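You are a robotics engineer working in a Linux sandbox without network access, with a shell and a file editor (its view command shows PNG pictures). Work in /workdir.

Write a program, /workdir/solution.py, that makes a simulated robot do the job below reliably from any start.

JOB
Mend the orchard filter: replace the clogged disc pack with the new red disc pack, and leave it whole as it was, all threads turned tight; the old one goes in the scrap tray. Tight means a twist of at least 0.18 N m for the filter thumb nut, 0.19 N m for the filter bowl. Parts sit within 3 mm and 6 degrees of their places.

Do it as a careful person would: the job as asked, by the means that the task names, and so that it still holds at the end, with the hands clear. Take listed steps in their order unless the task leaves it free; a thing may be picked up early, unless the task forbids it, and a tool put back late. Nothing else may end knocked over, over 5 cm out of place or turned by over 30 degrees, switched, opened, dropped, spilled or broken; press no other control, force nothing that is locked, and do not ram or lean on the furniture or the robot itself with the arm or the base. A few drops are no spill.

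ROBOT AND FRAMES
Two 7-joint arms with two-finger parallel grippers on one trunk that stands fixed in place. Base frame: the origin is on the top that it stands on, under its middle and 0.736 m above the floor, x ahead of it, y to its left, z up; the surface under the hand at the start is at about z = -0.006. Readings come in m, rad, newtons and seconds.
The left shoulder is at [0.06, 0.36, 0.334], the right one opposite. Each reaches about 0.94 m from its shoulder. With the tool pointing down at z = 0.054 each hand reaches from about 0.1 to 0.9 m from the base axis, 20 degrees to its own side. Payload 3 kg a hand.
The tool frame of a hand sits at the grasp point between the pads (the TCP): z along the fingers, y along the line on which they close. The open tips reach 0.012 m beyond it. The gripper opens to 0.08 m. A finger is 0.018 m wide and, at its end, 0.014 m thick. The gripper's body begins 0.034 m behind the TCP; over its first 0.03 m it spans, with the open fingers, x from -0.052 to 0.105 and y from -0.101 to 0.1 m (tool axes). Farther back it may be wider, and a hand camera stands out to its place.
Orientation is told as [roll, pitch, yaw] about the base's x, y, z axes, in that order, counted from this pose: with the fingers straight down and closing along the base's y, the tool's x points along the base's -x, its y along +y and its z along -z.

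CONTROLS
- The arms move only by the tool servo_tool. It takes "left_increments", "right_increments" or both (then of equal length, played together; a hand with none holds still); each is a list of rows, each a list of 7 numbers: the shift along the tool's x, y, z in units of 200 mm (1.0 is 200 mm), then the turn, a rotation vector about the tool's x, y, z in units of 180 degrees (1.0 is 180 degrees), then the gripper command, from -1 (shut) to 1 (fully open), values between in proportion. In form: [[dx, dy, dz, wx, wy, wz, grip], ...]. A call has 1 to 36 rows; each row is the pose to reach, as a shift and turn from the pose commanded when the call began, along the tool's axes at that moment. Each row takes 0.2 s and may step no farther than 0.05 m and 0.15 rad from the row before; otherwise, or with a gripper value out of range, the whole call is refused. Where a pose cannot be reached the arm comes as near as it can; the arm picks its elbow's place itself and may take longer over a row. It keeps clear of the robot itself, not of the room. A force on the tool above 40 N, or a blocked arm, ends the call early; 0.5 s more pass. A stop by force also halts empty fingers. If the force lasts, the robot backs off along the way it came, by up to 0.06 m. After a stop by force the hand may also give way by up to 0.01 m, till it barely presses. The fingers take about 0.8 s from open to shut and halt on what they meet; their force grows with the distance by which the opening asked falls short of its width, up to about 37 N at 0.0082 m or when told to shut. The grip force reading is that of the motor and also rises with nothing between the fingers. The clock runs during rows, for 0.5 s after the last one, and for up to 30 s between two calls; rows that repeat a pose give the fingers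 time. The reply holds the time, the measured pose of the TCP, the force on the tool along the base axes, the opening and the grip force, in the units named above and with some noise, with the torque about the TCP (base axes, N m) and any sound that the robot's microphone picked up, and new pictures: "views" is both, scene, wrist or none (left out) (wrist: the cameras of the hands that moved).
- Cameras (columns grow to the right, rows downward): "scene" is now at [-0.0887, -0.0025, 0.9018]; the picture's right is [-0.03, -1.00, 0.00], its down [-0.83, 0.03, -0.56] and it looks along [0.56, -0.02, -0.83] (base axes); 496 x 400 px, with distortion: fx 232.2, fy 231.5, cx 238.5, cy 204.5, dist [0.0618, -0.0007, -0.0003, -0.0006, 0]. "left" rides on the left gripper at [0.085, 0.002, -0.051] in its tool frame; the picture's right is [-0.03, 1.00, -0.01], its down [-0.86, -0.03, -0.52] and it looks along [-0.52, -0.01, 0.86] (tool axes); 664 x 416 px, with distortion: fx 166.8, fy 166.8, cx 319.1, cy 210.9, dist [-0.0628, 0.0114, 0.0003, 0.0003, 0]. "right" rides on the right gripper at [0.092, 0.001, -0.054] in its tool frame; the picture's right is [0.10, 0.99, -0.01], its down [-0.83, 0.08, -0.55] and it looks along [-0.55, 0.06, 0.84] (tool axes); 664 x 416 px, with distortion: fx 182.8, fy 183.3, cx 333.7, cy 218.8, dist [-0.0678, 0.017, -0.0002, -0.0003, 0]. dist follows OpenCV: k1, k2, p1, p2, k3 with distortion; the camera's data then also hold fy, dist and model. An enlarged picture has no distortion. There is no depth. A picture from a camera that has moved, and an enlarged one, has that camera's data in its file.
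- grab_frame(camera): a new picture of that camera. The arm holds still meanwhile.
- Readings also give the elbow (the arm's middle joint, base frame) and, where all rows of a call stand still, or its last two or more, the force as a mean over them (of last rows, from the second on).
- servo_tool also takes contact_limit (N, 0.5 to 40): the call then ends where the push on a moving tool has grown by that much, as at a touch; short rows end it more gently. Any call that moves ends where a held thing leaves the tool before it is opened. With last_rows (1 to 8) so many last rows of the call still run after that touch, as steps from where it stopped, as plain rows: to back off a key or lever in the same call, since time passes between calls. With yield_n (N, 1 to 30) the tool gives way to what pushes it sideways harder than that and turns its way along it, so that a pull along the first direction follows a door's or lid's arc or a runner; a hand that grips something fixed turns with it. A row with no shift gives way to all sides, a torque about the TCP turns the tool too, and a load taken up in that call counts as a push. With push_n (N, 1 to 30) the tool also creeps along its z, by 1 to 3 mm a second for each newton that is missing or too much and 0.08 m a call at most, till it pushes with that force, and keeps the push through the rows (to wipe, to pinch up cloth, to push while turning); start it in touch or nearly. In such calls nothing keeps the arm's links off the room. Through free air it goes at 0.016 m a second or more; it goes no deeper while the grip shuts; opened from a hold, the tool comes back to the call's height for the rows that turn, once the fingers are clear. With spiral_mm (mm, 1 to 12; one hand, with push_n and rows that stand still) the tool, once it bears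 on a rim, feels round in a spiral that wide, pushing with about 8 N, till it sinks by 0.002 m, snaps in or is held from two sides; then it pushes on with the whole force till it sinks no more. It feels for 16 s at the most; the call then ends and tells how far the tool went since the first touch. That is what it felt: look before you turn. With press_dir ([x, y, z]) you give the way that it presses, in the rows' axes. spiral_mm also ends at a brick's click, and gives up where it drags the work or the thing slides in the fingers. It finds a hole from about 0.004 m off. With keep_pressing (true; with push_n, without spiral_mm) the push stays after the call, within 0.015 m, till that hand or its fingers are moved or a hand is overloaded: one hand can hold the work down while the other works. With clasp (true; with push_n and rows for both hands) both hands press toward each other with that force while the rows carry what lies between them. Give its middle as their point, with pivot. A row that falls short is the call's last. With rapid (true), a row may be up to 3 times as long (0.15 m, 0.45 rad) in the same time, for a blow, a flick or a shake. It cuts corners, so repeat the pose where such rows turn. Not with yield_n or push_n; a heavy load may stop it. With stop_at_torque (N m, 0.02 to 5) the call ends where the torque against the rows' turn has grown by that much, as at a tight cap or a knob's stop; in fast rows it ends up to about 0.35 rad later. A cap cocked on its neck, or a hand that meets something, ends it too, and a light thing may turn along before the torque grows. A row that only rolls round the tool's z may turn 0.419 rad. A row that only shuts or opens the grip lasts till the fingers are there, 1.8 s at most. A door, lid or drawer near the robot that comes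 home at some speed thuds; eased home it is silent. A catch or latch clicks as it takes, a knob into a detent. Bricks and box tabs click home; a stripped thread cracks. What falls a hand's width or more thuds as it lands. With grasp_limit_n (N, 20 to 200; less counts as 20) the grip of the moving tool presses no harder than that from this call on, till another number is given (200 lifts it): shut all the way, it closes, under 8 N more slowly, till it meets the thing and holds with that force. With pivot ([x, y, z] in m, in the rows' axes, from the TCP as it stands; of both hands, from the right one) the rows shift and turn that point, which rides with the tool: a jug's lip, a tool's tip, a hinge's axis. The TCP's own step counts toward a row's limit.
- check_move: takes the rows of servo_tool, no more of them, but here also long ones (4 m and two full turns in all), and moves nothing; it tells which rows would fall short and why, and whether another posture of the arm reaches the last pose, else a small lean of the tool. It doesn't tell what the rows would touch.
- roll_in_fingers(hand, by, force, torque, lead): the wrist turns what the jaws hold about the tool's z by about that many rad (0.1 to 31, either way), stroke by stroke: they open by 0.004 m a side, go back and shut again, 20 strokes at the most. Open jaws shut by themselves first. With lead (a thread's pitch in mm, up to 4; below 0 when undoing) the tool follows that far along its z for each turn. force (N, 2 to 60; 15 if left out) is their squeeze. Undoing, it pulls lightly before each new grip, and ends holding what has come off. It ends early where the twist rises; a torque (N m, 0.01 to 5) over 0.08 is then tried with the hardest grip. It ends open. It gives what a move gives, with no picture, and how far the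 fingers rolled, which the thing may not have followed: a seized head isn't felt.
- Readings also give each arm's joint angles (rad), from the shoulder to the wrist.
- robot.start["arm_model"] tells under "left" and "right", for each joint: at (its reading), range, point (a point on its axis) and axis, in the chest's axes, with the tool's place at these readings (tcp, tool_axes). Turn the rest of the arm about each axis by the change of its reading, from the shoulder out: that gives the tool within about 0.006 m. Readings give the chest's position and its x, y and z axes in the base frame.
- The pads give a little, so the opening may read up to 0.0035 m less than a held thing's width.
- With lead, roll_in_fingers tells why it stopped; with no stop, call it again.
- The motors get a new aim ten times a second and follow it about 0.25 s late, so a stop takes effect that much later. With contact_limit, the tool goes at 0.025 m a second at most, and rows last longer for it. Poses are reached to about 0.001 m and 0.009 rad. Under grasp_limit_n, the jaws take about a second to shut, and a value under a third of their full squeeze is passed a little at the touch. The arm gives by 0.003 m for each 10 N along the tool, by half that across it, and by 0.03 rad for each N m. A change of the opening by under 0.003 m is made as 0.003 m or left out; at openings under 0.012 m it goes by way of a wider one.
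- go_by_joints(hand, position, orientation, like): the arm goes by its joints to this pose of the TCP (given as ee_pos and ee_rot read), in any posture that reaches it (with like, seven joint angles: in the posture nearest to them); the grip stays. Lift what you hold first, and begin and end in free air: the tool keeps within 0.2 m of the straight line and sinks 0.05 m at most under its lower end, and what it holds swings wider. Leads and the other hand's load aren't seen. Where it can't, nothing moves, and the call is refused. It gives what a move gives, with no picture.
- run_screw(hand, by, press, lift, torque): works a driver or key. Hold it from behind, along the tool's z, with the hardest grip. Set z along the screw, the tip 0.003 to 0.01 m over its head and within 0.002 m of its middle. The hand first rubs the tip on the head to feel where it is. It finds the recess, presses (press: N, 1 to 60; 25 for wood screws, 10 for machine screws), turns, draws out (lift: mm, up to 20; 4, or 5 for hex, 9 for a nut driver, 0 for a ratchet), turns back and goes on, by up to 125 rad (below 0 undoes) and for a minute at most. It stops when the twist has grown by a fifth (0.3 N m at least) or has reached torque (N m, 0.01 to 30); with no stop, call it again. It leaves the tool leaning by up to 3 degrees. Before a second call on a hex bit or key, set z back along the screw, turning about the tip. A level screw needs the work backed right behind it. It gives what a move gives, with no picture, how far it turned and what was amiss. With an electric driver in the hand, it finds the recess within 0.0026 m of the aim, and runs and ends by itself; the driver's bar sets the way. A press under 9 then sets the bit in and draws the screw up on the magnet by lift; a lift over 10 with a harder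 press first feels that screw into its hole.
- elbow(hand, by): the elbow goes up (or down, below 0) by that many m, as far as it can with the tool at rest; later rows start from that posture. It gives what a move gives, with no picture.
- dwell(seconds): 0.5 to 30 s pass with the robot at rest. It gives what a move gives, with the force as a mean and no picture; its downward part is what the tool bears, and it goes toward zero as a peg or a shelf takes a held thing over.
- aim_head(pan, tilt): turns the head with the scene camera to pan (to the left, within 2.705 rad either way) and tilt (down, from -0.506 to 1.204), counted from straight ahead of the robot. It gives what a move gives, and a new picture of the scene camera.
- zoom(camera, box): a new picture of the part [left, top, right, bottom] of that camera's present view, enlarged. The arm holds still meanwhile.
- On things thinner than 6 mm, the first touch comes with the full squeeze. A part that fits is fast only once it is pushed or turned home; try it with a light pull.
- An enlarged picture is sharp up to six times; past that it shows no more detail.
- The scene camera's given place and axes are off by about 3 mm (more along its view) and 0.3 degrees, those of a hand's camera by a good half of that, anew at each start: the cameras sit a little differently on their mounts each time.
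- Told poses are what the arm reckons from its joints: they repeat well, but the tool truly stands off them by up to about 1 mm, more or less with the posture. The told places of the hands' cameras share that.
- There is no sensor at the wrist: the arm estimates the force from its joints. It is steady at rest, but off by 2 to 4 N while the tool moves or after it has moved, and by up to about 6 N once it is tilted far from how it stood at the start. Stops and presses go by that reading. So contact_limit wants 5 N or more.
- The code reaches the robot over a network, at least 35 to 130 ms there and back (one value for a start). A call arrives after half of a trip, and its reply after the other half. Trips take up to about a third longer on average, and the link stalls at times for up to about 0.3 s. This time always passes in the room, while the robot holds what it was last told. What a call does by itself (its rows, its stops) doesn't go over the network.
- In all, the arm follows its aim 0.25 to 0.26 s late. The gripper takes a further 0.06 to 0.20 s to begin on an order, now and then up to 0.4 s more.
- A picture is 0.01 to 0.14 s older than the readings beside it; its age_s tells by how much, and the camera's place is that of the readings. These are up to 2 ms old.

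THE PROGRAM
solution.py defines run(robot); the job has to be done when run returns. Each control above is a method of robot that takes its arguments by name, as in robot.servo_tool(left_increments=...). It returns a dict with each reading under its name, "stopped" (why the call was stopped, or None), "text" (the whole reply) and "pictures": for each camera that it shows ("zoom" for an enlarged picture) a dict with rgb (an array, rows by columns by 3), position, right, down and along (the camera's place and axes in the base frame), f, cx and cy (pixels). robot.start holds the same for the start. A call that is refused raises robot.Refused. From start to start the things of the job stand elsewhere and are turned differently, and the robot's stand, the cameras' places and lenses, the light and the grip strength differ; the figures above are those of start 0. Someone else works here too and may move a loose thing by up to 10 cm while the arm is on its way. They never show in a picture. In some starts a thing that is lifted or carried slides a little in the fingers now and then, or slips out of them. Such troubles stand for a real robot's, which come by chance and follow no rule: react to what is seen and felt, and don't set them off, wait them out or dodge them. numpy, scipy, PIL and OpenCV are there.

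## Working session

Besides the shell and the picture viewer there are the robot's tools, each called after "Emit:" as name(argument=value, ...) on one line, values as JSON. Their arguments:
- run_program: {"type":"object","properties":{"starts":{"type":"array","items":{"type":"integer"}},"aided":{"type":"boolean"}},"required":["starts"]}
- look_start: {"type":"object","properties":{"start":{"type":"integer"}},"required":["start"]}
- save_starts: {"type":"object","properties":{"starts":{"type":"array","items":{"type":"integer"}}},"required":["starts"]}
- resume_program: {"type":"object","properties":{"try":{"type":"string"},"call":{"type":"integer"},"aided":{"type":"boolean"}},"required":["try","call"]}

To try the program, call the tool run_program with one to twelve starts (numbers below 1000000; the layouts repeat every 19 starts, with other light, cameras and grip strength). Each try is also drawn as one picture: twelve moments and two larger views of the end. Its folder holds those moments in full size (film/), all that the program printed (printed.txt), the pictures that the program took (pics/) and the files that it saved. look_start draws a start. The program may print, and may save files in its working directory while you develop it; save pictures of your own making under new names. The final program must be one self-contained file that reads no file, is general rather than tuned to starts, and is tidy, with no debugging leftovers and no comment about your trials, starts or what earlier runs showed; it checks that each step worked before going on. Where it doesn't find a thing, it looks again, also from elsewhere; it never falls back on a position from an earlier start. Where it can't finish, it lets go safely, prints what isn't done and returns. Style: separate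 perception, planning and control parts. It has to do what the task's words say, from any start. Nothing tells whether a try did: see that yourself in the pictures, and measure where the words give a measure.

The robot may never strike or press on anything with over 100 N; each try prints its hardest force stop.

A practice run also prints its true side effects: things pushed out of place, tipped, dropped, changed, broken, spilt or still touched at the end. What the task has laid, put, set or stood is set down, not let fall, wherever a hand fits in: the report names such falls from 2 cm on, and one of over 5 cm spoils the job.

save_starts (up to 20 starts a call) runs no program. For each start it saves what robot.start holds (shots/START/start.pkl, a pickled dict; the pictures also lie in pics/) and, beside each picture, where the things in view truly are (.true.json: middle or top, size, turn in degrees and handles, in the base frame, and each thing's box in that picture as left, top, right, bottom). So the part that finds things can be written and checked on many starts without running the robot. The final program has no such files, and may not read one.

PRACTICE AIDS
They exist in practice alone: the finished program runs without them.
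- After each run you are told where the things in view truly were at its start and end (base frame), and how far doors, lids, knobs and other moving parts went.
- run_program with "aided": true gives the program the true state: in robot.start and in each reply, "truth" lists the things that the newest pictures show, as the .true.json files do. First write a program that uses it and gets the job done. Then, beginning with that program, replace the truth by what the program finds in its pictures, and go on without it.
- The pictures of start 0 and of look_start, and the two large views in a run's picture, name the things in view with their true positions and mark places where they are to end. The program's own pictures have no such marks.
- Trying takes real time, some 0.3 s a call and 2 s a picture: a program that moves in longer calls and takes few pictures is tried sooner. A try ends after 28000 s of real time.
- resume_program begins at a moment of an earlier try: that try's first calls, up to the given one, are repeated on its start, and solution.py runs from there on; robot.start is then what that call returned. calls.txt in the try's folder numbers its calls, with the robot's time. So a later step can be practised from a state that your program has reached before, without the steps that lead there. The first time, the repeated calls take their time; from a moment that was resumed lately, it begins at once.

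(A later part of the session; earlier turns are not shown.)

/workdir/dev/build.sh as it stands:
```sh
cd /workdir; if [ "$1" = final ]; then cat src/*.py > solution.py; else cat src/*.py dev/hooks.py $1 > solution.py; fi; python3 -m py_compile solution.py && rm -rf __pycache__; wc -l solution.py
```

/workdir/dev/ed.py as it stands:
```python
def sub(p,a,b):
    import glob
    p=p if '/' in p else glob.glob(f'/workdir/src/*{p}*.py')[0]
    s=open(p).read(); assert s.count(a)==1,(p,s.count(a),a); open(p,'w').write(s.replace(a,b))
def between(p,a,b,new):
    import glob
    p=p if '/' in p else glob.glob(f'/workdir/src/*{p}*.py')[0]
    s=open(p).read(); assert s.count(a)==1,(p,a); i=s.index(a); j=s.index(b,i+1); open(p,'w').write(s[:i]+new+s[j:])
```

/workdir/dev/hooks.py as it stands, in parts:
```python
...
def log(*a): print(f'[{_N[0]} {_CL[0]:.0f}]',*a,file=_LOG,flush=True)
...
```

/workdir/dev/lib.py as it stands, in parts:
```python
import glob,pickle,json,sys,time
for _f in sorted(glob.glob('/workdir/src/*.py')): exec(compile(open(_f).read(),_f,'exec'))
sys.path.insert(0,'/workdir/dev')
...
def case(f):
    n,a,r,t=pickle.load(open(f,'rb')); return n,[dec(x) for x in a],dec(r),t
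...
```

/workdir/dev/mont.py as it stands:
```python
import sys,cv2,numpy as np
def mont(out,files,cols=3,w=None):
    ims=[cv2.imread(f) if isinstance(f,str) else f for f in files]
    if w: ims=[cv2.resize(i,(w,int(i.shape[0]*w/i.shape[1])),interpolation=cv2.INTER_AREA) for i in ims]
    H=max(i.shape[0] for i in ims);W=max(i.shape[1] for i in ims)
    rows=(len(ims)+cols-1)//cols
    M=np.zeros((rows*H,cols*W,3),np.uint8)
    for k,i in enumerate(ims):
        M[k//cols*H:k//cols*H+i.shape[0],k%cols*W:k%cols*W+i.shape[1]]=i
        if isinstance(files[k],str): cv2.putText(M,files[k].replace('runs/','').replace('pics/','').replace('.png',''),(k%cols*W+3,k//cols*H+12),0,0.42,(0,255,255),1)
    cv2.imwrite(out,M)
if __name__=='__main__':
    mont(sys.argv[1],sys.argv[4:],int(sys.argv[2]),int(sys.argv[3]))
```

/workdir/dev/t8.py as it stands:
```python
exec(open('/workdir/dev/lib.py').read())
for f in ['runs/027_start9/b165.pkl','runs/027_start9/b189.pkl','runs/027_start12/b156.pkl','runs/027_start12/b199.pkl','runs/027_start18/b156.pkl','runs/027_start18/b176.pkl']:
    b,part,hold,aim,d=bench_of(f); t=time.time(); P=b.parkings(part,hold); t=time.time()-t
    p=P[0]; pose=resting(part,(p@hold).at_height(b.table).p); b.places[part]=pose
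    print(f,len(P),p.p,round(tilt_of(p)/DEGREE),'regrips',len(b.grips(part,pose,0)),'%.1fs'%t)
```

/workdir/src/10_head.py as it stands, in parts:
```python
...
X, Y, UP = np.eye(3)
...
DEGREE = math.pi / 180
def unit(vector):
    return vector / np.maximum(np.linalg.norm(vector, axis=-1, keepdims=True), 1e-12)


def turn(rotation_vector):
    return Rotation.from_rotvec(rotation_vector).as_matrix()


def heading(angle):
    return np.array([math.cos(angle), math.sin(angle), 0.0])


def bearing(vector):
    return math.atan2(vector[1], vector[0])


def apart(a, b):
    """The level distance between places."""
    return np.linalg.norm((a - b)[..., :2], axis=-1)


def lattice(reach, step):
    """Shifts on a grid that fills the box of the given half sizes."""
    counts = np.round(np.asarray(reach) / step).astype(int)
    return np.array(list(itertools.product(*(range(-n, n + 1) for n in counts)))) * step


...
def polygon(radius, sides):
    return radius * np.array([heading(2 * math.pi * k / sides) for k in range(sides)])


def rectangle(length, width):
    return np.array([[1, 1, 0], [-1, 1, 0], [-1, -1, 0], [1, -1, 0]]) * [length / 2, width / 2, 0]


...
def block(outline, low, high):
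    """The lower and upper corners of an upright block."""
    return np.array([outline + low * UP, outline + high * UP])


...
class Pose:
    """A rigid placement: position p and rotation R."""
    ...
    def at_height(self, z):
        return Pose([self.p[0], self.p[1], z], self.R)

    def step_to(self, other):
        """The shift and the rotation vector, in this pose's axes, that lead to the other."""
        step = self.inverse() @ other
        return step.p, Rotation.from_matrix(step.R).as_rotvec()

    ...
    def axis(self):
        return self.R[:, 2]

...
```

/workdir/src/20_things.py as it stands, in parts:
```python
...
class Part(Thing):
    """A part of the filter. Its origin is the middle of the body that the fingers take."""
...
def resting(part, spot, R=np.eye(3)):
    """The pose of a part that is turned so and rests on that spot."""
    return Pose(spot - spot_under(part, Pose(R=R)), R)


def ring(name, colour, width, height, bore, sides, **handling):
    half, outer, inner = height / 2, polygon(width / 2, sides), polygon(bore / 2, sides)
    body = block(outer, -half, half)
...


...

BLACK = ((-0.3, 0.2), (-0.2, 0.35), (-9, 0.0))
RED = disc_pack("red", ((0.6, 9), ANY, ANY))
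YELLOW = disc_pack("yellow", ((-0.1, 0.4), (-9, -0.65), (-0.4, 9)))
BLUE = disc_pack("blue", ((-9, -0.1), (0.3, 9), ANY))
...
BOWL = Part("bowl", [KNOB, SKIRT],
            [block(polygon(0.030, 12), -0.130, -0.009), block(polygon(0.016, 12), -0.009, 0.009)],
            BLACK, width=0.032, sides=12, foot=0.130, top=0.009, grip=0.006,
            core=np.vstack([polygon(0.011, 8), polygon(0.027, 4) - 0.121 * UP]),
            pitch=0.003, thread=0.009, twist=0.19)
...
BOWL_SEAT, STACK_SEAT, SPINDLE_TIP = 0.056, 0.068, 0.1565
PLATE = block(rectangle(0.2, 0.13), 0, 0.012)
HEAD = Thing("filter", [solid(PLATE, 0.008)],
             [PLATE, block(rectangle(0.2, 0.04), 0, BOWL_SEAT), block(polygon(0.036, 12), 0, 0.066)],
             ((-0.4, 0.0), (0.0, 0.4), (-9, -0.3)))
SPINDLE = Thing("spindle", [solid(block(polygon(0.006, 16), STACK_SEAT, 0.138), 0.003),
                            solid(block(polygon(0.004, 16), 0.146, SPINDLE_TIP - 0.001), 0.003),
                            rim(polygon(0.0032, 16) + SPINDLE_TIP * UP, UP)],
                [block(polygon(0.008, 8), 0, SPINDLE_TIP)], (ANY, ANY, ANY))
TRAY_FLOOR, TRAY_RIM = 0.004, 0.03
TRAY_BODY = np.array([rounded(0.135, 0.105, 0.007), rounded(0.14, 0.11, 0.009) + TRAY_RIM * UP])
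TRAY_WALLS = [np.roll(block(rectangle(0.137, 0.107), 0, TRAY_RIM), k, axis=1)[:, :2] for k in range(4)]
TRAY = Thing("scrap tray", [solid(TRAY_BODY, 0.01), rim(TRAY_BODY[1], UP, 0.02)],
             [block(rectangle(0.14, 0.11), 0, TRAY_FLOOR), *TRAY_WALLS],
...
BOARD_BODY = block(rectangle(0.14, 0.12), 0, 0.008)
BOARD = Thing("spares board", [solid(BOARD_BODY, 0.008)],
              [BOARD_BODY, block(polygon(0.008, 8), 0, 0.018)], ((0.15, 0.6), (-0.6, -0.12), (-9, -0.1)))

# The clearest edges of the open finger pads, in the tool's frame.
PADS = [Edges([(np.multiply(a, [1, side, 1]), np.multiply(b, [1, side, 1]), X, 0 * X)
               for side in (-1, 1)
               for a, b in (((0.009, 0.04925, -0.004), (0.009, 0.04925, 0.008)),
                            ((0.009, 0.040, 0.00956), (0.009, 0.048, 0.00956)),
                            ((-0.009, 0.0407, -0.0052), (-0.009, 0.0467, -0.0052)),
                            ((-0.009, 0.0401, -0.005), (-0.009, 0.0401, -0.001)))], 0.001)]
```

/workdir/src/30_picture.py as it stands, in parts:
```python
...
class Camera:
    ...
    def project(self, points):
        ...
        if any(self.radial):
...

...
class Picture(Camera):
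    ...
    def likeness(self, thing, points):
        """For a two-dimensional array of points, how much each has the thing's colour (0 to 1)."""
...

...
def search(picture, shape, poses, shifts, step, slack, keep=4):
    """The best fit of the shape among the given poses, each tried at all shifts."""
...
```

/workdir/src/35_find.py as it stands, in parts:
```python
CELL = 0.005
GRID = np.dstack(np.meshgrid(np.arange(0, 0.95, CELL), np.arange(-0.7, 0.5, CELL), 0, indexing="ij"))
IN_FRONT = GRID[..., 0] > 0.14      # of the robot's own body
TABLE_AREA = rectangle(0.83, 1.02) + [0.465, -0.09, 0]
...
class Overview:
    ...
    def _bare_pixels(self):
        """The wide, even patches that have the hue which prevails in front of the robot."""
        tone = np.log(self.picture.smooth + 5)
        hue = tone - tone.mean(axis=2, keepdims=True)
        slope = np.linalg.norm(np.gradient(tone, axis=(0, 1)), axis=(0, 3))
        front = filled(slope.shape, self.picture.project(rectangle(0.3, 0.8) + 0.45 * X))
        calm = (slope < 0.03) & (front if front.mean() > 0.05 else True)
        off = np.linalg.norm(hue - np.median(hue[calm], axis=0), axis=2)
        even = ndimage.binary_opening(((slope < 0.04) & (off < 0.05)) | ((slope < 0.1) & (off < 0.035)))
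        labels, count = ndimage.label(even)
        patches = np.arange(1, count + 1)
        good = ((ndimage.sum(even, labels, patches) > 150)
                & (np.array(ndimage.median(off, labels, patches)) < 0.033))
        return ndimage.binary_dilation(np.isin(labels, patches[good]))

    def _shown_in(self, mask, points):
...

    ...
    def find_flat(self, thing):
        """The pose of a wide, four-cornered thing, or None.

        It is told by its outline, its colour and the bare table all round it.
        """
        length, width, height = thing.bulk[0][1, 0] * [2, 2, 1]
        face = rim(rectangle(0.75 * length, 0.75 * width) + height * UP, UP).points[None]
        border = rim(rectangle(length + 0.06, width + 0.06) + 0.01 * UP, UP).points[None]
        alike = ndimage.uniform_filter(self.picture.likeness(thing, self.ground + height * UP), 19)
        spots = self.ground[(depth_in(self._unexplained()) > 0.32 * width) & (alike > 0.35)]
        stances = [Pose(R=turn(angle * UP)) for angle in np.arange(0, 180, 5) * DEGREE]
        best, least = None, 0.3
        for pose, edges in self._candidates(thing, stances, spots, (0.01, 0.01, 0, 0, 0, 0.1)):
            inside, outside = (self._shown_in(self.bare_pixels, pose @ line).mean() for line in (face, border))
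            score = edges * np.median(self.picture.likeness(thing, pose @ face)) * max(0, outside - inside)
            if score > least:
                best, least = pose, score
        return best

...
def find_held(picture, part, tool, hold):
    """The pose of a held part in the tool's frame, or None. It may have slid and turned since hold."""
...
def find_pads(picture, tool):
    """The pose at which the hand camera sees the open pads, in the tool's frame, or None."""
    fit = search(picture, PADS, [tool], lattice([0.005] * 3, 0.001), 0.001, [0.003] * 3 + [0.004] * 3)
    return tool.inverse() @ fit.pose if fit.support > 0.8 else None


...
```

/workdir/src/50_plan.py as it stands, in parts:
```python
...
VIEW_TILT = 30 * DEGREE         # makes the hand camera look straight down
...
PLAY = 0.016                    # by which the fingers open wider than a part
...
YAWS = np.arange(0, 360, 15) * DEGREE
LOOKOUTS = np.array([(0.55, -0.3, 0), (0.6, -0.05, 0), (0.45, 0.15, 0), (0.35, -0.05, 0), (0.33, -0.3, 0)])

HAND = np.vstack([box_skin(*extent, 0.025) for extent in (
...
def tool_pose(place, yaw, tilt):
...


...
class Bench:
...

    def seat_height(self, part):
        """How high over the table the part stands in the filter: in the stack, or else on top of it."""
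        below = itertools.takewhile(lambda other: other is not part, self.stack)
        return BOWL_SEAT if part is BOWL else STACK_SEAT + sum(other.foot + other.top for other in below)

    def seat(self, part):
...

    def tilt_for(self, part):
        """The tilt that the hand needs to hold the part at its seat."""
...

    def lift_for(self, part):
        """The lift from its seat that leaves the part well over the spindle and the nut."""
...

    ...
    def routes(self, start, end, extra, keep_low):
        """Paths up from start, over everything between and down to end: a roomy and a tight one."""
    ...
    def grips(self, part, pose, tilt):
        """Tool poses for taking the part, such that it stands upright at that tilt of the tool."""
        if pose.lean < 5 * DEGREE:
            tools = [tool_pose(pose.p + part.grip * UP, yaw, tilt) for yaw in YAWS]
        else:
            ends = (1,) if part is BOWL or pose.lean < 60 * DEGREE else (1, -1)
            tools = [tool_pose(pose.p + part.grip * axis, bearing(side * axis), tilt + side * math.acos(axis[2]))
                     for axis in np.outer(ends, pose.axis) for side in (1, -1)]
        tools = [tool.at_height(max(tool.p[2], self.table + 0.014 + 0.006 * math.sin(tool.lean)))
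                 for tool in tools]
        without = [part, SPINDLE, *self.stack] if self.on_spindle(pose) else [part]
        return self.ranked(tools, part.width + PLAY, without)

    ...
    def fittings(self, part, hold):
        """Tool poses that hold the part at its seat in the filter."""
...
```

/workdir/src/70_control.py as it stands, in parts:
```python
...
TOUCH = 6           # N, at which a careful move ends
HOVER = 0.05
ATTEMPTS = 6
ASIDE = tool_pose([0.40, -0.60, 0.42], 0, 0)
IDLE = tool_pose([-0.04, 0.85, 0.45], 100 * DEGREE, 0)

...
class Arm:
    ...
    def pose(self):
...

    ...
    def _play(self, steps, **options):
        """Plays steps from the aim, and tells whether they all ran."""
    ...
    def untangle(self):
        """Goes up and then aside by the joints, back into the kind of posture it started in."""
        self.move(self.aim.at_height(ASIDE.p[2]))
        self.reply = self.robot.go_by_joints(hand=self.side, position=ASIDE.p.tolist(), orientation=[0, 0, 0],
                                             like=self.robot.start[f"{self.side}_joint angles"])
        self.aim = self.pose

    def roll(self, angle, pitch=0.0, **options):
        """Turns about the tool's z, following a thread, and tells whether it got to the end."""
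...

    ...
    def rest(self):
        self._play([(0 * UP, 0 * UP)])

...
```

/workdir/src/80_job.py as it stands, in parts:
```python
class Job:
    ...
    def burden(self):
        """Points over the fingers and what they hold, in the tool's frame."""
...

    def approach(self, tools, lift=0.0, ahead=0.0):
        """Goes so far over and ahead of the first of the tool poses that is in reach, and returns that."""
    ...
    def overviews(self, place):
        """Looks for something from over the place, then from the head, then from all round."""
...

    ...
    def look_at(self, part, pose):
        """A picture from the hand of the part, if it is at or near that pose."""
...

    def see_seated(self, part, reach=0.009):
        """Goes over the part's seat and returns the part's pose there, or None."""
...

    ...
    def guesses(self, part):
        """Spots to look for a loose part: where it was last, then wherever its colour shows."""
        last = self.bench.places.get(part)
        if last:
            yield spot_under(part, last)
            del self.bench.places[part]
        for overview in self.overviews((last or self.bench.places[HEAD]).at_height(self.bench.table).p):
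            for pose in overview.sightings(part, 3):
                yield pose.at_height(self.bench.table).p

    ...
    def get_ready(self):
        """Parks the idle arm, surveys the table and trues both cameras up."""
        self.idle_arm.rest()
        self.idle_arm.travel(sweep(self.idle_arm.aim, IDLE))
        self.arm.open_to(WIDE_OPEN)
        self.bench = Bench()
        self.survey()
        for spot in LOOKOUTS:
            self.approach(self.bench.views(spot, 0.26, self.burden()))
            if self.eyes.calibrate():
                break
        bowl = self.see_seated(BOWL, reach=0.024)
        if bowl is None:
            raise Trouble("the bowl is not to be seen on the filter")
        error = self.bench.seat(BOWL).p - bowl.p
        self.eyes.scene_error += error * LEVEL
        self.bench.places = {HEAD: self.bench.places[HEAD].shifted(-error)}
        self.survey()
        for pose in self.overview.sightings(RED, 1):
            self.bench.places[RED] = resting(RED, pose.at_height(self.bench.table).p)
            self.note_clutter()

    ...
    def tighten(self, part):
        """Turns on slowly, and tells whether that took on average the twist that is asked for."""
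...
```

```bash
cd /workdir && rm -rf /tmp/src_bak && cp -r src /tmp/src_bak && cat > /tmp/e.py <<'EOF'
import glob
N={
(10,134):'    With a window (height, inner and outer radius) they show only through that zone about z.',
(10,141):'''            shares = (np.arange(count) + 0.5) / count
            samples += [(start + (end - start) * share, unit(end - start), first, second)''',
(10,142):'                        for share in shares]',
(20,52):'''    core = polygon(0.33 * width, 8)
    return Part(name, shape, [body], colour, width, sides, half, half, core, **handling)''',
(20,64):'COLLAR = ring("collar", WHITE, 0.042, 0.010, 0.013, 32, grip=0.009)',
(20,82):'''             [PLATE, block(rectangle(0.2, 0.04), 0, BOWL_SEAT),
              block(polygon(0.036, 12), 0, 0.066)],''',
(20,90):'''TRAY_WALLS = [np.roll(block(rectangle(0.137, 0.107), 0, TRAY_RIM), k, axis=1)[:, :2]
              for k in range(4)]''',
(20,96):'''              [BOARD_BODY, block(polygon(0.008, 8), 0, 0.018)],
              ((0.15, 0.6), (-0.6, -0.12), (-9, -0.1)))''',
(30,65):'        return np.log(np.dstack([red / green, blue / green, (red + green + blue) / 3 / usual]))',
(30,76):'''            tone = cv2.GaussianBlur(np.log(self.rgb + 25), (0, 0), sigma)
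            gy, gx = np.gradient(tone, axis=(0, 1))''',
(30,94):'''        nx, ny = normals.T
        doubled = np.column_stack([nx ** 2 - ny ** 2, 2 * nx * ny])''',
(30,137):'''        moved = [picture.project(points + 1e-5 * motion) - pixels for motion in motions]''',
(30,138):'''        slopes = np.sum(moved * normals, axis=2).T / 1e-5''',
(30,140):'''        pull = slopes.T @ (weight * gap) + stiffness @ np.hstack(pose.step_to(start))''',
(30,141):'''        change = np.linalg.solve(stiffness + slopes.T @ (slopes * weight[:, None]), pull)''',
(35,2):'''GRID = np.dstack(np.meshgrid(np.arange(0, 0.95, CELL), np.arange(-0.7, 0.5, CELL), 0,
                             indexing="ij"))''',
(35,46):'''        even = ndimage.binary_opening(((slope < 0.04) & (off < 0.05))
                                      | ((slope < 0.1) & (off < 0.035)))''',
(35,90):'''            inside, outside = (self._shown_in(self.bare_pixels, pose @ line).mean()
                               for line in (face, border))''',
(35,91):'''            colour = np.median(self.picture.likeness(thing, pose @ face))
            score = edges * colour * max(0, outside - inside)''',
(35,128):'    """Poses in which the part rests on the spot, leaning all ways round by these degrees."""',
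(35,159):'    """The pose of a held part in the tool\'s frame, or None. It may have slid from its hold."""',
(35,179):'''    fit = search(picture, PADS, [tool], lattice([0.005] * 3, 0.001), 0.001,
                 [0.003] * 3 + [0.004] * 3)''',
(35,186):'    side = np.array([heading(facing + a) for a in np.linspace(-0.6, 0.6, 9)]) * RED.width / 2',
(50,21):'''LOOKOUTS = np.array([(0.55, -0.3, 0), (0.6, -0.05, 0), (0.45, 0.15, 0), (0.35, -0.05, 0),
                     (0.33, -0.3, 0)])''',
(50,53):'''    length, angle = np.linalg.norm(change[:3]), np.linalg.norm(change[3:])
    count = math.ceil(max(length / step, angle / 0.125, 1))''',
(50,60):'''    shares = np.linspace(0, 1, 41)[1:]
    return [start @ Pose(share * shift, turn(share * rotation)) for share in shares]''',
(50,91):'    """For each tool pose roughly: points over wrist and forearm, and the strain (1 at a limit)."""',
(50,100):'''    centres = np.stack([wrist + up * forearm + out * hinge for up, out in''',
(50,101):'''                        ((0, 0.06), (0, -0.06), (0.1, 0.04), (0.1, -0.04), (0.2, 0))], axis=1)''',
(50,124):'        """How high over the table the part stands in the stack, or would stand on top of it."""',
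(50,126):'''        stacked = STACK_SEAT + sum(other.foot + other.top for other in below)
        return BOWL_SEAT if part is BOWL else stacked''',
(50,152):'''        seats = {part: self.seat(part) for part in self.stack}
        return {**self.places, SPINDLE: self.places[HEAD], **seats}''',
(50,189):'''            rising, falling = np.maximum.accumulate(needs), np.maximum.accumulate(needs[::-1])[::-1]
            hump = np.minimum(rising, falling)''',
(50,201):'''            tools = [tool_pose(pose.p + part.grip * axis, bearing(side * axis),
                               tilt + side * math.acos(axis[2]))''',
(50,210):'''        over = place + height * UP
        tools = [tool_pose(over + 0.05 * heading(yaw), yaw, VIEW_TILT) for yaw in YAWS]''',
(50,225):'        """Tool poses that stand the part out of the way, with room to take it for its seat."""',
(50,234):'''        roomy = (free > girth + 0.022) & (edge > girth + 0.025)
        costs = np.where(roomy, costs, np.inf)[::4, ::4].ravel()''',
(50,239):'''        taking = self.costs(grips, part.width + PLAY).reshape(len(spots), -1).min(axis=1)
        costs = costs[likely] + taking / 2''',
(70,94):'''        self._play([STAY, STAY], push_n=2 * TOUCH, spiral_mm=3,
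                   press_dir=(-UP @ self.aim.R).tolist())''',
(70,113):'''        self.reply = self.robot.go_by_joints(
            hand=self.side, position=ASIDE.p.tolist(), orientation=[0, 0, 0],''',
(70,114):'''            like=self.robot.start[f"{self.side}_joint angles"])''',
(70,123):'        """Turns in small steps and gives the mean of the torque readings, as each is rough."""',
(80,49):'''            below = self.bench.on_top(self.arm.pose)
            self.bench.places[self.load] = resting(self.load, below)''',
(80,65):'        """Returns the first tool pose that is in reach, having gone so far over and ahead of it."""',
(80,70):'            for path in self.bench.routes(self.arm.aim, end, self.burden(), bool(self.load)):',
(80,144):'''        grips = self.bench.grips(part, seat, self.bench.tilt_for(part))
        self.approach(grips, self.bench.lift_for(part))''',
(80,166):'''        picture = self.look_at(part, self.arm.pose @ self.hold)
        hold = find_held(picture, part, self.arm.pose, self.hold)''',
(80,185):'        for overview in self.overviews(self.bench.on_top(last or self.bench.places[HEAD])):',
(80,207):'''        near = apart(self.bench.places.get(part, head).p, head.p) < 0.06
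        if loose and near and self.see_seated(part):''',
(80,360):'        """Slips the held part over the spindle, down to its seat or into its thread."""',
(80,361):'''        fittings = self.bench.fittings(part, self.hold)
        self.approach(fittings, self.bench.lift_for(part) + 0.01, ahead=0.06)''',
(80,418):'''            home = (not free or not pitch) and self.arm.aim.p[2] < seated + 0.003
            if home and self.tighten(part):''',
}
for f in glob.glob('src/*.py'):
    L=open(f).read().split('\n')
    for (k,n),t in N.items():
        if int(f[4:6])==k:
            if len(L[n-1])<=100: print('short',k,n,L[n-1])
            L[n-1]=t
    open(f,'w').write('\n'.join(L))
exec(open('/workdir/dev/ed.py').read())
sub('things','BLACK = ((-0.3, 0.2), (-0.2, 0.35), (-9, 0.0))\n','BLACK = ((-0.3, 0.2), (-0.2, 0.35), (-9, 0.0))\nWHITE = ((-0.12, 0.15), (-0.18, 0.1), (0.1, 9))\n')
sub('control','ATTEMPTS = 6\n','ATTEMPTS = 6\nSTAY = (np.zeros(3), np.zeros(3))\n')
sub('control','self._play([(0 * UP, 0 * UP)])','self._play([STAY])')
sub('plan','''    def seat_height(self, part):''','''    def under(self, pose):
        """The spot of the table under a pose."""
        return pose.at_height(self.table).p

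    def seat_height(self, part):''')
sub('job','''            below = self.bench.on_top(self.arm.pose)
            self.bench.places[self.load] = resting(self.load, below)''','''            self.bench.places[self.load] = resting(self.load, self.bench.under(self.arm.pose))''')
sub('job','self.bench.on_top(last','self.bench.under(last')
sub('job','yield pose.at_height(self.bench.table).p','yield self.bench.under(pose)')
sub('job','resting(RED, pose.at_height(self.bench.table).p)','resting(RED, self.bench.under(pose))')
EOF
python3 /tmp/e.py; awk 'length($0)>100{print FILENAME":"FNR":"$0}' src/*.py; cat dev/x_drop.py dev/x_bowl.py; python3 - <<'EOF'
exec(open('/workdir/dev/lib.py').read())
for f in ['runs/028_start20/f316_find_loose.pkl','runs/028_start20/f343_find_loose.pkl','runs/028_start20/f331_find_held.pkl']:
    n,a,r,t=case(f); q=globals()[n](*a); print(q.p-r.p,q.lean/DEGREE)
EOF
python3 dev/t8.py
```

```text
short 70 114                                              like=self.robot.start[f"{self.side}_joint angles"])
short 50 101                         wrist + 0.1 * forearm - 0.04 * hinge, wrist + 0.2 * forearm], axis=1)
short 30 138                                          axis=1) / 1e-5 for motion in motions])
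short 30 140         change = np.linalg.solve(stiffness + slopes.T @ (slopes * weight[:, None]),
short 10 142                         for k in range(count)]
_rng=None; _DROP={}
_ap=Job.approach
def _approach(s,*a,**k):
    if s.load and _DROP.get(s.load.name) and _DROP[s.load.name].pop(0):
        def follow(path,**o):
            del s.arm.follow
            n=int(_rng.integers(1,max(2,min(len(path),9)))); part=path[:n+2]
            rows=s.arm._rows(s.arm.aim.steps_along(part))
            for r in rows['right_increments'][n-1:]: r[6]=1.0
            s.arm.reply=s.arm.robot.servo_tool(**rows); s.arm.aim=part[-1]; s.arm.open_to(0.08); s.arm.open_to(0)
            log('DROPPED',s.load.name,np.round(1000*s.arm.aim.p)); raise Trouble('dev drop')
        s.arm.follow=follow
    return _ap(s,*a,**k)
Job.approach=_approach
def _steps(s):
    global _rng; _rng=np.random.default_rng(int(abs(s.arm.pose.p.sum())*1e6)); _DROP['bowl']=[1]
    yield 'ready',s.get_ready
    yield 'remove',partial(s.remove,BOWL)
    yield 'fetch',partial(s.fetch,BOWL)
Job.steps=_steps; ATTEMPTS=4
[-0.      0.0001  0.0002] 1.7075472925031877e-06
[-0.      0.0001  0.0002] 8.537736462515939e-07
[-0.0001 -0.      0.0001] 8.434046366402585
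runs/027_start9/b165.pkl 302 [0.3229 0.2616 0.0208] 52 regrips 22 0.5s
runs/027_start9/b189.pkl 178 [0.2796 0.2399 0.0196] 42 regrips 21 0.2s
runs/027_start12/b156.pkl 293 [ 0.6991 -0.1386  0.0202] 46 regrips 22 0.3s
runs/027_start12/b199.pkl 592 [0.3197 0.18   0.0193] 20 regrips 19 0.2s
runs/027_start18/b156.pkl 101 [ 0.6377 -0.1962  0.0172] 52 regrips 16 0.5s
runs/027_start18/b176.pkl 200 [ 0.64   -0.1999  0.0154] 42 regrips 16 0.2s
```

```bash
cd /workdir && sh dev/build.sh
```

```text
1659 solution.py
```

Emit:
run_program(starts=[21,36,20,42,44,46,49,51,52,54,60,66], aided=true)

```text
start 21: the program ran to its end; ended at 358 s after 219 calls; force stops 0; side effects: none; picture: runs/032_start21/film.png
truly, at the start (base frame, m): filter head middle [0.519, -0.046, 0.077], turned 117.0 degrees; red disc pack middle [0.526, -0.272, 0.016], turned 106.0 degrees; yellow disc pack middle [0.519, -0.046, 0.1], turned 117.0 degrees; blue disc pack middle [0.519, -0.046, 0.122], turned 117.0 degrees; filter collar middle [0.519, -0.046, 0.138], turned 117.0 degrees; filter thumb nut middle [0.519, -0.046, 0.15], turned 117.0 degrees; filter bowl middle [0.519, -0.046, 0.125], turned -150.0 degrees; clogged disc pack middle [0.519, -0.046, 0.078], turned 117.0 degrees; filter scrap top [0.485, 0.227, 0.003], turned 108.0 degrees; scrap tray middle [0.485, 0.227, 0.014], turned 108.0 degrees
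truly, at the end (base frame, m): filter head middle [0.52, -0.046, 0.077], turned 117.0 degrees; red disc pack middle [0.526, -0.272, 0.016], turned 106.0 degrees; yellow disc pack middle [0.639, -0.259, 0.01], turned -63.0 degrees; blue disc pack middle [0.358, 0.22, 0.01], turned 132.0 degrees; filter collar middle [0.398, 0.121, 0.004], turned -108.0 degrees; filter thumb nut middle [0.6, -0.199, 0.007], turned 49.0 degrees; filter bowl middle [0.619, -0.48, 0.068], turned 43.0 degrees; clogged disc pack middle [0.36, 0.061, 0.01], turned 27.0 degrees; filter scrap top [0.485, 0.227, 0.003], turned 108.0 degrees; orange t-shirt middle [0.275, -0.551, 0.035], its own corners (two of the hem, then the upper outer ends) [[0.344, -0.541, 0.006], [0.287, -0.551, 0.006], [0.231, -0.46, 0.006], [0.342, -0.626, 0.006]], the middle of its top edge [0.17, -0.551, 0.006], 22% lying open; small wash basket middle [0.277, -0.546, 0.032], turned 97.0 degrees
Trying again, since the arm was held up.
Trying again, since the arm was held up.
Trying again, since the arm was held up.
Trying again, since the arm was held up.
Trying again, since the arm was held up.
Could not put the clogged pack in the tray, since the arm was held up.
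Not done: the clogged pack is not in the tray.
Not done: the red disc pack is not on the filter.
Not done: the yellow disc pack is not on the filter.
Not done: the blue disc pack is not on the filter.
Not done: the collar is not on the filter.
Not done: the thumb nut is not on the filter.
Not done: the bowl is not on the filter.
Trying again, since the arm was held up.

start 36: the program ran to its end; ended at 829 s after 575 calls; force stops 0; side effects: none; picture: runs/032_start36/film.png
truly, at the start (base frame, m): filter head middle [0.437, -0.033, 0.068], turned 99.0 degrees; red disc pack middle [0.582, -0.209, 0.006], turned 114.0 degrees; yellow disc pack middle [0.437, -0.033, 0.091], turned 99.0 degrees; blue disc pack middle [0.437, -0.033, 0.113], turned 99.0 degrees; filter collar middle [0.437, -0.033, 0.129], turned 99.0 degrees; filter thumb nut middle [0.437, -0.033, 0.142], turned 99.0 degrees; filter bowl middle [0.437, -0.033, 0.116], turned 99.0 degrees; clogged disc pack middle [0.437, -0.033, 0.069], turned 99.0 degrees; filter scrap top [0.427, 0.191, -0.006], turned 117.0 degrees; scrap tray middle [0.427, 0.191, 0.005], turned 117.0 degrees; filter spares board middle [0.507, -0.268, -0.001], turned 92.0 degrees
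truly, at the end (base frame, m): filter head middle [0.437, -0.033, 0.068], turned 99.0 degrees; red disc pack middle [0.438, -0.033, 0.069], turned -146.0 degrees; yellow disc pack middle [0.437, -0.033, 0.091], turned 97.0 degrees; blue disc pack middle [0.438, -0.033, 0.113], turned 128.0 degrees; filter collar middle [0.438, -0.033, 0.129], turned 98.0 degrees; filter thumb nut middle [0.437, -0.033, 0.142], turned 77.0 degrees; filter bowl middle [0.437, -0.033, 0.116], turned 51.0 degrees; clogged disc pack middle [0.435, 0.176, 0.005], turned 115.0 degrees; filter scrap top [0.427, 0.191, -0.006], turned 117.0 degrees; orange t-shirt middle [0.308, -0.6, 0.028], its own corners (two of the hem, then the upper outer ends) [[0.374, -0.583, -0.002], [0.32, -0.599, -0.002], [0.254, -0.515, -0.003], [0.38, -0.662, -0.003]], the middle of its top edge [0.206, -0.613, -0.002], 21% lying open; small wash basket middle [0.303, -0.591, 0.023], turned 103.0 degrees
Trying again, since the thumb nut is not where it was.
The filter is mended, and the clogged pack is in the tray.

start 20: the program ran to its end; ended at 853 s after 546 calls; force stops 0; side effects: none; picture: runs/032_start20/film.png
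truly, at the start (base frame, m): filter head middle [0.49, -0.037, 0.078], turned 129.0 degrees; red disc pack middle [0.525, -0.292, 0.018], turned 100.0 degrees; yellow disc pack middle [0.49, -0.037, 0.1], turned 129.0 degrees; blue disc pack middle [0.49, -0.037, 0.122], turned 129.0 degrees; filter collar middle [0.49, -0.037, 0.138], turned 129.0 degrees; filter thumb nut middle [0.49, -0.037, 0.153], turned -101.0 degrees; filter bowl middle [0.49, -0.037, 0.127], turned -21.0 degrees; clogged disc pack middle [0.49, -0.037, 0.078], turned 129.0 degrees; filter scrap top [0.405, 0.178, 0.003], turned 92.0 degrees; filter spares board middle [0.536, -0.327, 0.008], turned 107.0 degrees
truly, at the end (base frame, m): filter head middle [0.49, -0.037, 0.078], turned 129.0 degrees; red disc pack middle [0.49, -0.037, 0.078], turned 145.0 degrees; yellow disc pack middle [0.49, -0.037, 0.1], turned 114.0 degrees; blue disc pack middle [0.49, -0.037, 0.122], turned -141.0 degrees; filter collar middle [0.49, -0.037, 0.138], turned -116.0 degrees; filter thumb nut middle [0.49, -0.037, 0.151], turned -129.0 degrees; filter bowl middle [0.652, -0.443, 0.069], turned 54.0 degrees; clogged disc pack middle [0.412, 0.179, 0.014], turned 9.0 degrees; filter scrap top [0.405, 0.178, 0.003], turned 92.0 degrees; orange t-shirt middle [0.308, -0.594, 0.037], its own corners (two of the hem, then the upper outer ends) [[0.373, -0.578, 0.007], [0.319, -0.594, 0.007], [0.255, -0.509, 0.006], [0.378, -0.657, 0.006]], the middle of its top edge [0.205, -0.606, 0.007], 21% lying open; small wash basket middle [0.302, -0.586, 0.032], turned 103.0 degrees
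Trying again, since a part slipped out of the fingers.
Trying again, since a part slipped out of the fingers.
Trying again, since the bowl is not where it was.
Trying again, since the bowl is not where it was.
Trying again, since the bowl is not where it was.
Trying again, since the bowl is not where it was.
Could not fit the bowl, since the bowl is not where it was.
Not done: the bowl is not on the filter.

start 42: the program ran to its end; ended at 922 s after 611 calls; force stops 0; side effects: none; picture: runs/032_start42/film.png
truly, at the start (base frame, m): filter head middle [0.592, -0.045, 0.071], turned 101.0 degrees; red disc pack middle [0.506, -0.27, 0.01], turned 92.0 degrees; yellow disc pack middle [0.592, -0.045, 0.094], turned 101.0 degrees; blue disc pack middle [0.592, -0.045, 0.116], turned 101.0 degrees; filter collar middle [0.592, -0.045, 0.132], turned 101.0 degrees; filter thumb nut middle [0.592, -0.045, 0.146], turned -54.0 degrees; filter bowl middle [0.592, -0.045, 0.119], turned 101.0 degrees; clogged disc pack middle [0.592, -0.045, 0.072], turned 101.0 degrees; filter scrap top [0.461, 0.184, -0.003], turned 111.0 degrees; scrap tray middle [0.461, 0.184, 0.008], turned 111.0 degrees
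truly, at the end (base frame, m): filter head middle [0.592, -0.046, 0.071], turned 103.0 degrees; red disc pack middle [0.592, -0.045, 0.072], turned 173.0 degrees; yellow disc pack middle [0.592, -0.045, 0.094], turned 102.0 degrees; blue disc pack middle [0.592, -0.045, 0.116], turned 104.0 degrees; filter collar middle [0.592, -0.046, 0.132], turned 95.0 degrees; filter thumb nut middle [0.592, -0.046, 0.145], turned -11.0 degrees; filter bowl middle [0.592, -0.046, 0.119], turned 27.0 degrees; clogged disc pack middle [0.458, 0.182, 0.008], turned 147.0 degrees; filter scrap top [0.461, 0.184, -0.003], turned 111.0 degrees; orange t-shirt middle [0.299, -0.586, 0.031], its own corners (two of the hem, then the upper outer ends) [[0.365, -0.571, 0.001], [0.311, -0.586, 0.001], [0.247, -0.5, 0.0], [0.369, -0.65, 0.0]], the middle of its top edge [0.196, -0.597, 0.001], 21% lying open; small wash basket middle [0.294, -0.577, 0.026], turned 102.0 degrees
Trying again, since the bowl did not come up freely.
Trying again, since the bowl does not come off.
The filter is mended, and the clogged pack is in the tray.

start 44: the program ran to its end; ended at 841 s after 585 calls; force stops 0; side effects: none; picture: runs/032_start44/film.png
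truly, at the start (base frame, m): filter head middle [0.401, -0.093, 0.071], turned 106.0 degrees; red disc pack middle [0.557, -0.252, 0.004], turned 118.0 degrees; yellow disc pack middle [0.401, -0.093, 0.094], turned 106.0 degrees; blue disc pack middle [0.401, -0.093, 0.116], turned 106.0 degrees; filter collar middle [0.401, -0.093, 0.132], turned 106.0 degrees; filter thumb nut middle [0.401, -0.093, 0.146], turned 104.0 degrees; filter bowl middle [0.401, -0.093, 0.119], turned 106.0 degrees; clogged disc pack middle [0.401, -0.093, 0.072], turned 106.0 degrees; filter scrap top [0.395, 0.149, -0.003], turned 103.0 degrees; scrap tray middle [0.395, 0.149, 0.008], turned 103.0 degrees; filter spares board middle [0.508, -0.336, 0.002], turned 122.0 degrees
truly, at the end (base frame, m): filter head middle [0.401, -0.093, 0.071], turned 106.0 degrees; red disc pack middle [0.401, -0.094, 0.072], turned 163.0 degrees; yellow disc pack middle [0.401, -0.093, 0.094], turned 91.0 degrees; blue disc pack middle [0.401, -0.094, 0.116], turned -103.0 degrees; filter collar middle [0.401, -0.093, 0.132], turned -74.0 degrees; filter thumb nut middle [0.401, -0.093, 0.145], turned -73.0 degrees; filter bowl middle [0.401, -0.093, 0.119], turned 118.0 degrees; clogged disc pack middle [0.394, 0.145, 0.008], turned 31.0 degrees; filter scrap top [0.395, 0.149, -0.003], turned 103.0 degrees; orange t-shirt middle [0.286, -0.603, 0.031], its own corners (two of the hem, then the upper outer ends) [[0.351, -0.588, 0.001], [0.297, -0.603, 0.001], [0.234, -0.517, 0.0], [0.355, -0.667, 0.0]], the middle of its top edge [0.182, -0.613, 0.001], 21% lying open; small wash basket middle [0.28, -0.594, 0.026], turned 102.0 degrees
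The filter is mended, and the clogged pack is in the tray.

start 46: the program ran to its end; ended at 795 s after 521 calls; force stops 0; side effects: none; picture: runs/032_start46/film.png
truly, at the start (base frame, m): filter head middle [0.477, -0.162, 0.069], turned 67.0 degrees; red disc pack middle [0.5, -0.391, 0.007], turned 79.0 degrees; yellow disc pack middle [0.477, -0.162, 0.092], turned 67.0 degrees; blue disc pack middle [0.477, -0.162, 0.114], turned 67.0 degrees; filter collar middle [0.477, -0.162, 0.13], turned 67.0 degrees; filter thumb nut middle [0.477, -0.162, 0.142], turned 67.0 degrees; filter bowl middle [0.477, -0.162, 0.119], turned -12.0 degrees; clogged disc pack middle [0.477, -0.162, 0.07], turned 67.0 degrees; filter scrap top [0.507, 0.128, -0.005], turned 90.0 degrees; scrap tray middle [0.507, 0.128, 0.006], turned 90.0 degrees; filter spares board middle [0.578, -0.371, 0.0], turned 131.0 degrees; orchard filter leaflet middle [0.239, -0.078, 0.123], turned 93.0 degrees
truly, at the end (base frame, m): filter head middle [0.476, -0.162, 0.069], turned 67.0 degrees; red disc pack middle [0.477, -0.161, 0.07], turned 129.0 degrees; yellow disc pack middle [0.476, -0.161, 0.092], turned 83.0 degrees; blue disc pack middle [0.477, -0.162, 0.114], turned -173.0 degrees; filter collar middle [0.477, -0.162, 0.129], turned -64.0 degrees; filter thumb nut middle [0.476, -0.162, 0.142], turned 132.0 degrees; filter bowl middle [0.476, -0.162, 0.116], turned 57.0 degrees; clogged disc pack middle [0.497, 0.132, 0.006], turned 158.0 degrees; filter scrap top [0.507, 0.128, -0.005], turned 90.0 degrees; orange t-shirt middle [0.229, -0.593, 0.028], its own corners (two of the hem, then the upper outer ends) [[0.296, -0.59, -0.002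], [0.24, -0.595, -0.002], [0.194, -0.498, -0.002], [0.285, -0.669, -0.002]], the middle of its top edge [0.126, -0.584, -0.002], 21% lying open; small wash basket middle [0.225, -0.583, 0.024], turned 91.0 degrees
The filter is mended, and the clogged pack is in the tray.

start 49: the program ran to its end; ended at 810 s after 532 calls; force stops 0; side effects: none; picture: runs/032_start49/film.png
truly, at the start (base frame, m): filter head middle [0.556, 0.053, 0.069], turned 126.0 degrees; red disc pack middle [0.601, -0.172, 0.007], turned 118.0 degrees; yellow disc pack middle [0.556, 0.053, 0.092], turned 126.0 degrees; blue disc pack middle [0.556, 0.053, 0.114], turned 126.0 degrees; filter collar middle [0.556, 0.053, 0.13], turned 126.0 degrees; filter thumb nut middle [0.556, 0.053, 0.143], turned 126.0 degrees; filter bowl middle [0.556, 0.053, 0.117], turned -115.0 degrees; clogged disc pack middle [0.556, 0.053, 0.07], turned 126.0 degrees; filter scrap top [0.423, 0.282, -0.005], turned 106.0 degrees; filter spares board middle [0.531, -0.224, 0.0], turned 89.0 degrees
truly, at the end (base frame, m): filter head middle [0.556, 0.053, 0.069], turned 126.0 degrees; red disc pack middle [0.556, 0.054, 0.07], turned 86.0 degrees; yellow disc pack middle [0.556, 0.054, 0.092], turned 125.0 degrees; blue disc pack middle [0.556, 0.054, 0.114], turned -159.0 degrees; filter collar middle [0.555, 0.053, 0.13], turned -114.0 degrees; filter thumb nut middle [0.556, 0.053, 0.143], turned 74.0 degrees; filter bowl middle [0.556, 0.053, 0.116], turned 57.0 degrees; clogged disc pack middle [0.414, 0.282, 0.006], turned 158.0 degrees; filter scrap top [0.423, 0.282, -0.005], turned 106.0 degrees; orange t-shirt middle [0.307, -0.521, 0.028], its own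 corners (two of the hem, then the upper outer ends) [[0.372, -0.503, -0.002], [0.319, -0.52, -0.002], [0.252, -0.437, -0.002], [0.38, -0.582, -0.002]], the middle of its top edge [0.205, -0.536, -0.001], 21% lying open; small wash basket middle [0.302, -0.512, 0.024], turned 105.0 degrees
The filter is mended, and the clogged pack is in the tray.

start 51: the program ran to its end; ended at 816 s after 571 calls; force stops 0; side effects: none; picture: runs/032_start51/film.png
truly, at the start (base frame, m): filter head middle [0.411, -0.013, 0.076], turned 150.0 degrees; red disc pack middle [0.517, -0.211, 0.017], turned 134.0 degrees; yellow disc pack middle [0.411, -0.013, 0.099], turned 150.0 degrees; blue disc pack middle [0.411, -0.013, 0.121], turned 150.0 degrees; filter collar middle [0.411, -0.013, 0.137], turned 150.0 degrees; filter thumb nut middle [0.411, -0.013, 0.151], turned -159.0 degrees; filter bowl middle [0.411, -0.013, 0.125], turned 38.0 degrees; clogged disc pack middle [0.411, -0.013, 0.077], turned 150.0 degrees; filter scrap top [0.292, 0.162, 0.002], turned 125.0 degrees; filter spares board middle [0.567, -0.225, 0.007], turned 171.0 degrees; scrap tray middle [0.292, 0.162, 0.013], turned 125.0 degrees
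truly, at the end (base frame, m): filter head middle [0.411, -0.013, 0.076], turned 150.0 degrees; red disc pack middle [0.411, -0.013, 0.077], turned -106.0 degrees; yellow disc pack middle [0.411, -0.013, 0.099], turned 150.0 degrees; blue disc pack middle [0.411, -0.013, 0.121], turned 44.0 degrees; filter collar middle [0.411, -0.014, 0.136], turned -105.0 degrees; filter thumb nut middle [0.411, -0.013, 0.149], turned -63.0 degrees; filter bowl middle [0.411, -0.013, 0.123], turned 57.0 degrees; clogged disc pack middle [0.298, 0.171, 0.013], turned 60.0 degrees; filter scrap top [0.292, 0.162, 0.002], turned 125.0 degrees; orange t-shirt middle [0.528, -0.577, 0.035], its own corners (two of the hem, then the upper outer ends) [[0.576, -0.53, 0.005], [0.538, -0.571, 0.005], [0.439, -0.53, 0.005], [0.621, -0.596, 0.005]], the middle of its top edge [0.446, -0.64, 0.005], 21% lying open; small wash basket middle [0.519, -0.572, 0.031], turned 133.0 degrees
Trying again, since the blue disc pack is not where it was.
The filter is mended, and the clogged pack is in the tray.

start 52: the program ran to its end; ended at 824 s after 539 calls; force stops 0; side effects: none; picture: runs/032_start52/film.png
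truly, at the start (base frame, m): filter head middle [0.476, -0.082, 0.074], turned 119.0 degrees; red disc pack middle [0.581, -0.275, 0.015], turned 119.0 degrees; yellow disc pack middle [0.476, -0.082, 0.097], turned 119.0 degrees; blue disc pack middle [0.476, -0.082, 0.119], turned 119.0 degrees; filter collar middle [0.476, -0.082, 0.135], turned 119.0 degrees; filter thumb nut middle [0.476, -0.082, 0.148], turned 119.0 degrees; filter bowl middle [0.476, -0.082, 0.124], turned 105.0 degrees; clogged disc pack middle [0.476, -0.082, 0.075], turned 119.0 degrees; filter scrap top [0.421, 0.192, 0.0], turned 113.0 degrees; filter spares board middle [0.54, -0.29, 0.005], turned 138.0 degrees; scrap tray middle [0.421, 0.192, 0.011], turned 113.0 degrees
truly, at the end (base frame, m): filter head middle [0.476, -0.082, 0.074], turned 119.0 degrees; red disc pack middle [0.475, -0.082, 0.075], turned -137.0 degrees; yellow disc pack middle [0.476, -0.082, 0.097], turned 104.0 degrees; blue disc pack middle [0.475, -0.082, 0.119], turned -137.0 degrees; filter collar middle [0.476, -0.082, 0.135], turned -122.0 degrees; filter thumb nut middle [0.476, -0.082, 0.148], turned -132.0 degrees; filter bowl middle [0.476, -0.082, 0.122], turned 71.0 degrees; clogged disc pack middle [0.406, 0.186, 0.011], turned -136.0 degrees; filter scrap top [0.421, 0.192, 0.0], turned 113.0 degrees; orange t-shirt middle [0.335, -0.586, 0.033], its own corners (two of the hem, then the upper outer ends) [[0.4, -0.568, 0.004], [0.347, -0.585, 0.003], [0.28, -0.502, 0.003], [0.407, -0.647, 0.003]], the middle of its top edge [0.233, -0.6, 0.004], 21% lying open; small wash basket middle [0.329, -0.577, 0.029], turned 104.0 degrees
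Trying again, since a part slipped out of the fingers.
The filter is mended, and the clogged pack is in the tray.

start 54: the program ran to its end; ended at 875 s after 614 calls; force stops 0; side effects: none; picture: runs/032_start54/film.png
truly, at the start (base frame, m): filter head middle [0.415, -0.022, 0.077], turned 124.0 degrees; red disc pack middle [0.614, -0.109, 0.016], turned 155.0 degrees; yellow disc pack middle [0.415, -0.022, 0.099], turned 124.0 degrees; blue disc pack middle [0.415, -0.022, 0.121], turned 124.0 degrees; filter collar middle [0.415, -0.022, 0.137], turned 124.0 degrees; filter thumb nut middle [0.415, -0.022, 0.151], turned -138.0 degrees; filter bowl middle [0.415, -0.022, 0.124], turned 124.0 degrees; clogged disc pack middle [0.415, -0.022, 0.077], turned 124.0 degrees; filter scrap top [0.195, 0.214, 0.002], turned 160.0 degrees; filter spares board middle [0.603, -0.187, 0.007], turned 92.0 degrees; orchard filter leaflet middle [0.239, -0.211, 0.131], turned 139.0 degrees; scrap tray middle [0.195, 0.214, 0.013], turned 160.0 degrees
truly, at the end (base frame, m): filter head middle [0.415, -0.022, 0.077], turned 124.0 degrees; red disc pack middle [0.415, -0.022, 0.077], turned 30.0 degrees; yellow disc pack middle [0.414, -0.022, 0.099], turned 124.0 degrees; blue disc pack middle [0.414, -0.022, 0.121], turned -178.0 degrees; filter collar middle [0.414, -0.022, 0.137], turned 127.0 degrees; filter thumb nut middle [0.415, -0.022, 0.15], turned -172.0 degrees; filter bowl middle [0.415, -0.022, 0.124], turned 96.0 degrees; clogged disc pack middle [0.206, 0.204, 0.013], turned 31.0 degrees; filter scrap top [0.195, 0.214, 0.002], turned 160.0 degrees; orange t-shirt middle [0.555, -0.532, 0.036], its own corners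 (two of the hem, then the upper outer ends) [[0.599, -0.481, 0.006], [0.564, -0.525, 0.006], [0.462, -0.493, 0.005], [0.649, -0.543, 0.005]], the middle of its top edge [0.478, -0.602, 0.006], 21% lying open; small wash basket middle [0.545, -0.528, 0.031], turned 138.0 degrees
Trying again, since the arm was held up.
The filter is mended, and the clogged pack is in the tray.

start 60: the program ran to its end; ended at 819 s after 556 calls; force stops 0; side effects: none; picture: runs/032_start60/film.png
truly, at the start (base frame, m): filter head middle [0.317, -0.025, 0.07], turned 134.0 degrees; red disc pack middle [0.471, -0.183, 0.003], turned 134.0 degrees; yellow disc pack middle [0.317, -0.025, 0.093], turned 134.0 degrees; blue disc pack middle [0.317, -0.025, 0.115], turned 134.0 degrees; filter collar middle [0.317, -0.025, 0.131], turned 134.0 degrees; filter thumb nut middle [0.317, -0.025, 0.145], turned -74.0 degrees; filter bowl middle [0.317, -0.025, 0.117], turned 134.0 degrees; clogged disc pack middle [0.317, -0.025, 0.071], turned 134.0 degrees; filter scrap top [0.177, 0.25, -0.004], turned 125.0 degrees; filter spares board middle [0.556, -0.139, 0.001], turned 148.0 degrees; orchard filter leaflet middle [0.197, -0.221, 0.124], turned 132.0 degrees
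truly, at the end (base frame, m): filter head middle [0.317, -0.025, 0.07], turned 134.0 degrees; red disc pack middle [0.317, -0.025, 0.071], turned -166.0 degrees; yellow disc pack middle [0.317, -0.025, 0.093], turned 134.0 degrees; blue disc pack middle [0.317, -0.025, 0.115], turned 30.0 degrees; filter collar middle [0.317, -0.026, 0.131], turned 103.0 degrees; filter thumb nut middle [0.317, -0.025, 0.144], turned -115.0 degrees; filter bowl middle [0.317, -0.025, 0.117], turned -159.0 degrees; clogged disc pack middle [0.172, 0.251, 0.007], turned 30.0 degrees; filter scrap top [0.177, 0.25, -0.004], turned 125.0 degrees; orange t-shirt middle [0.522, -0.522, 0.029], its own corners (two of the hem, then the upper outer ends) [[0.567, -0.472, -0.001], [0.531, -0.516, -0.001], [0.43, -0.481, -0.001], [0.616, -0.535, -0.001]], the middle of its top edge [0.443, -0.59, 0.0], 21% lying open; small wash basket middle [0.512, -0.518, 0.025], turned 137.0 degrees
Trying again, since a part slipped out of the fingers.
The filter is mended, and the clogged pack is in the tray.

start 66: the program ran to its end; ended at 816 s after 557 calls; force stops 0; side effects: none; picture: runs/032_start66/film.png
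truly, at the start (base frame, m): filter head middle [0.472, 0.09, 0.078], turned 157.0 degrees; red disc pack middle [0.607, -0.072, 0.019], turned 152.0 degrees; yellow disc pack middle [0.472, 0.09, 0.101], turned 157.0 degrees; blue disc pack middle [0.472, 0.09, 0.123], turned 157.0 degrees; filter collar middle [0.472, 0.09, 0.139], turned 157.0 degrees; filter thumb nut middle [0.472, 0.09, 0.152], turned -74.0 degrees; filter bowl middle [0.472, 0.09, 0.127], turned -43.0 degrees; clogged disc pack middle [0.472, 0.09, 0.079], turned 157.0 degrees; filter scrap top [0.193, 0.159, 0.004], turned 131.0 degrees; filter spares board middle [0.645, -0.102, 0.009], turned 170.0 degrees; scrap tray middle [0.193, 0.159, 0.015], turned 131.0 degrees
truly, at the end (base frame, m): filter head middle [0.472, 0.09, 0.078], turned 157.0 degrees; red disc pack middle [0.472, 0.09, 0.079], turned 152.0 degrees; yellow disc pack middle [0.472, 0.09, 0.101], turned 172.0 degrees; blue disc pack middle [0.472, 0.09, 0.123], turned 151.0 degrees; filter collar middle [0.472, 0.09, 0.139], turned 157.0 degrees; filter thumb nut middle [0.472, 0.09, 0.152], turned 78.0 degrees; filter bowl middle [0.472, 0.09, 0.125], turned 170.0 degrees; clogged disc pack middle [0.19, 0.148, 0.015], turned 52.0 degrees; filter scrap top [0.193, 0.159, 0.004], turned 131.0 degrees; orange t-shirt middle [0.602, -0.49, 0.037], its own corners (two of the hem, then the upper outer ends) [[0.64, -0.434, 0.007], [0.611, -0.482, 0.007], [0.506, -0.461, 0.007], [0.697, -0.49, 0.007]], the middle of its top edge [0.533, -0.567, 0.008], 21% lying open
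Trying again, since a part slipped out of the fingers.
The filter is mended, and the clogged pack is in the tray.
```

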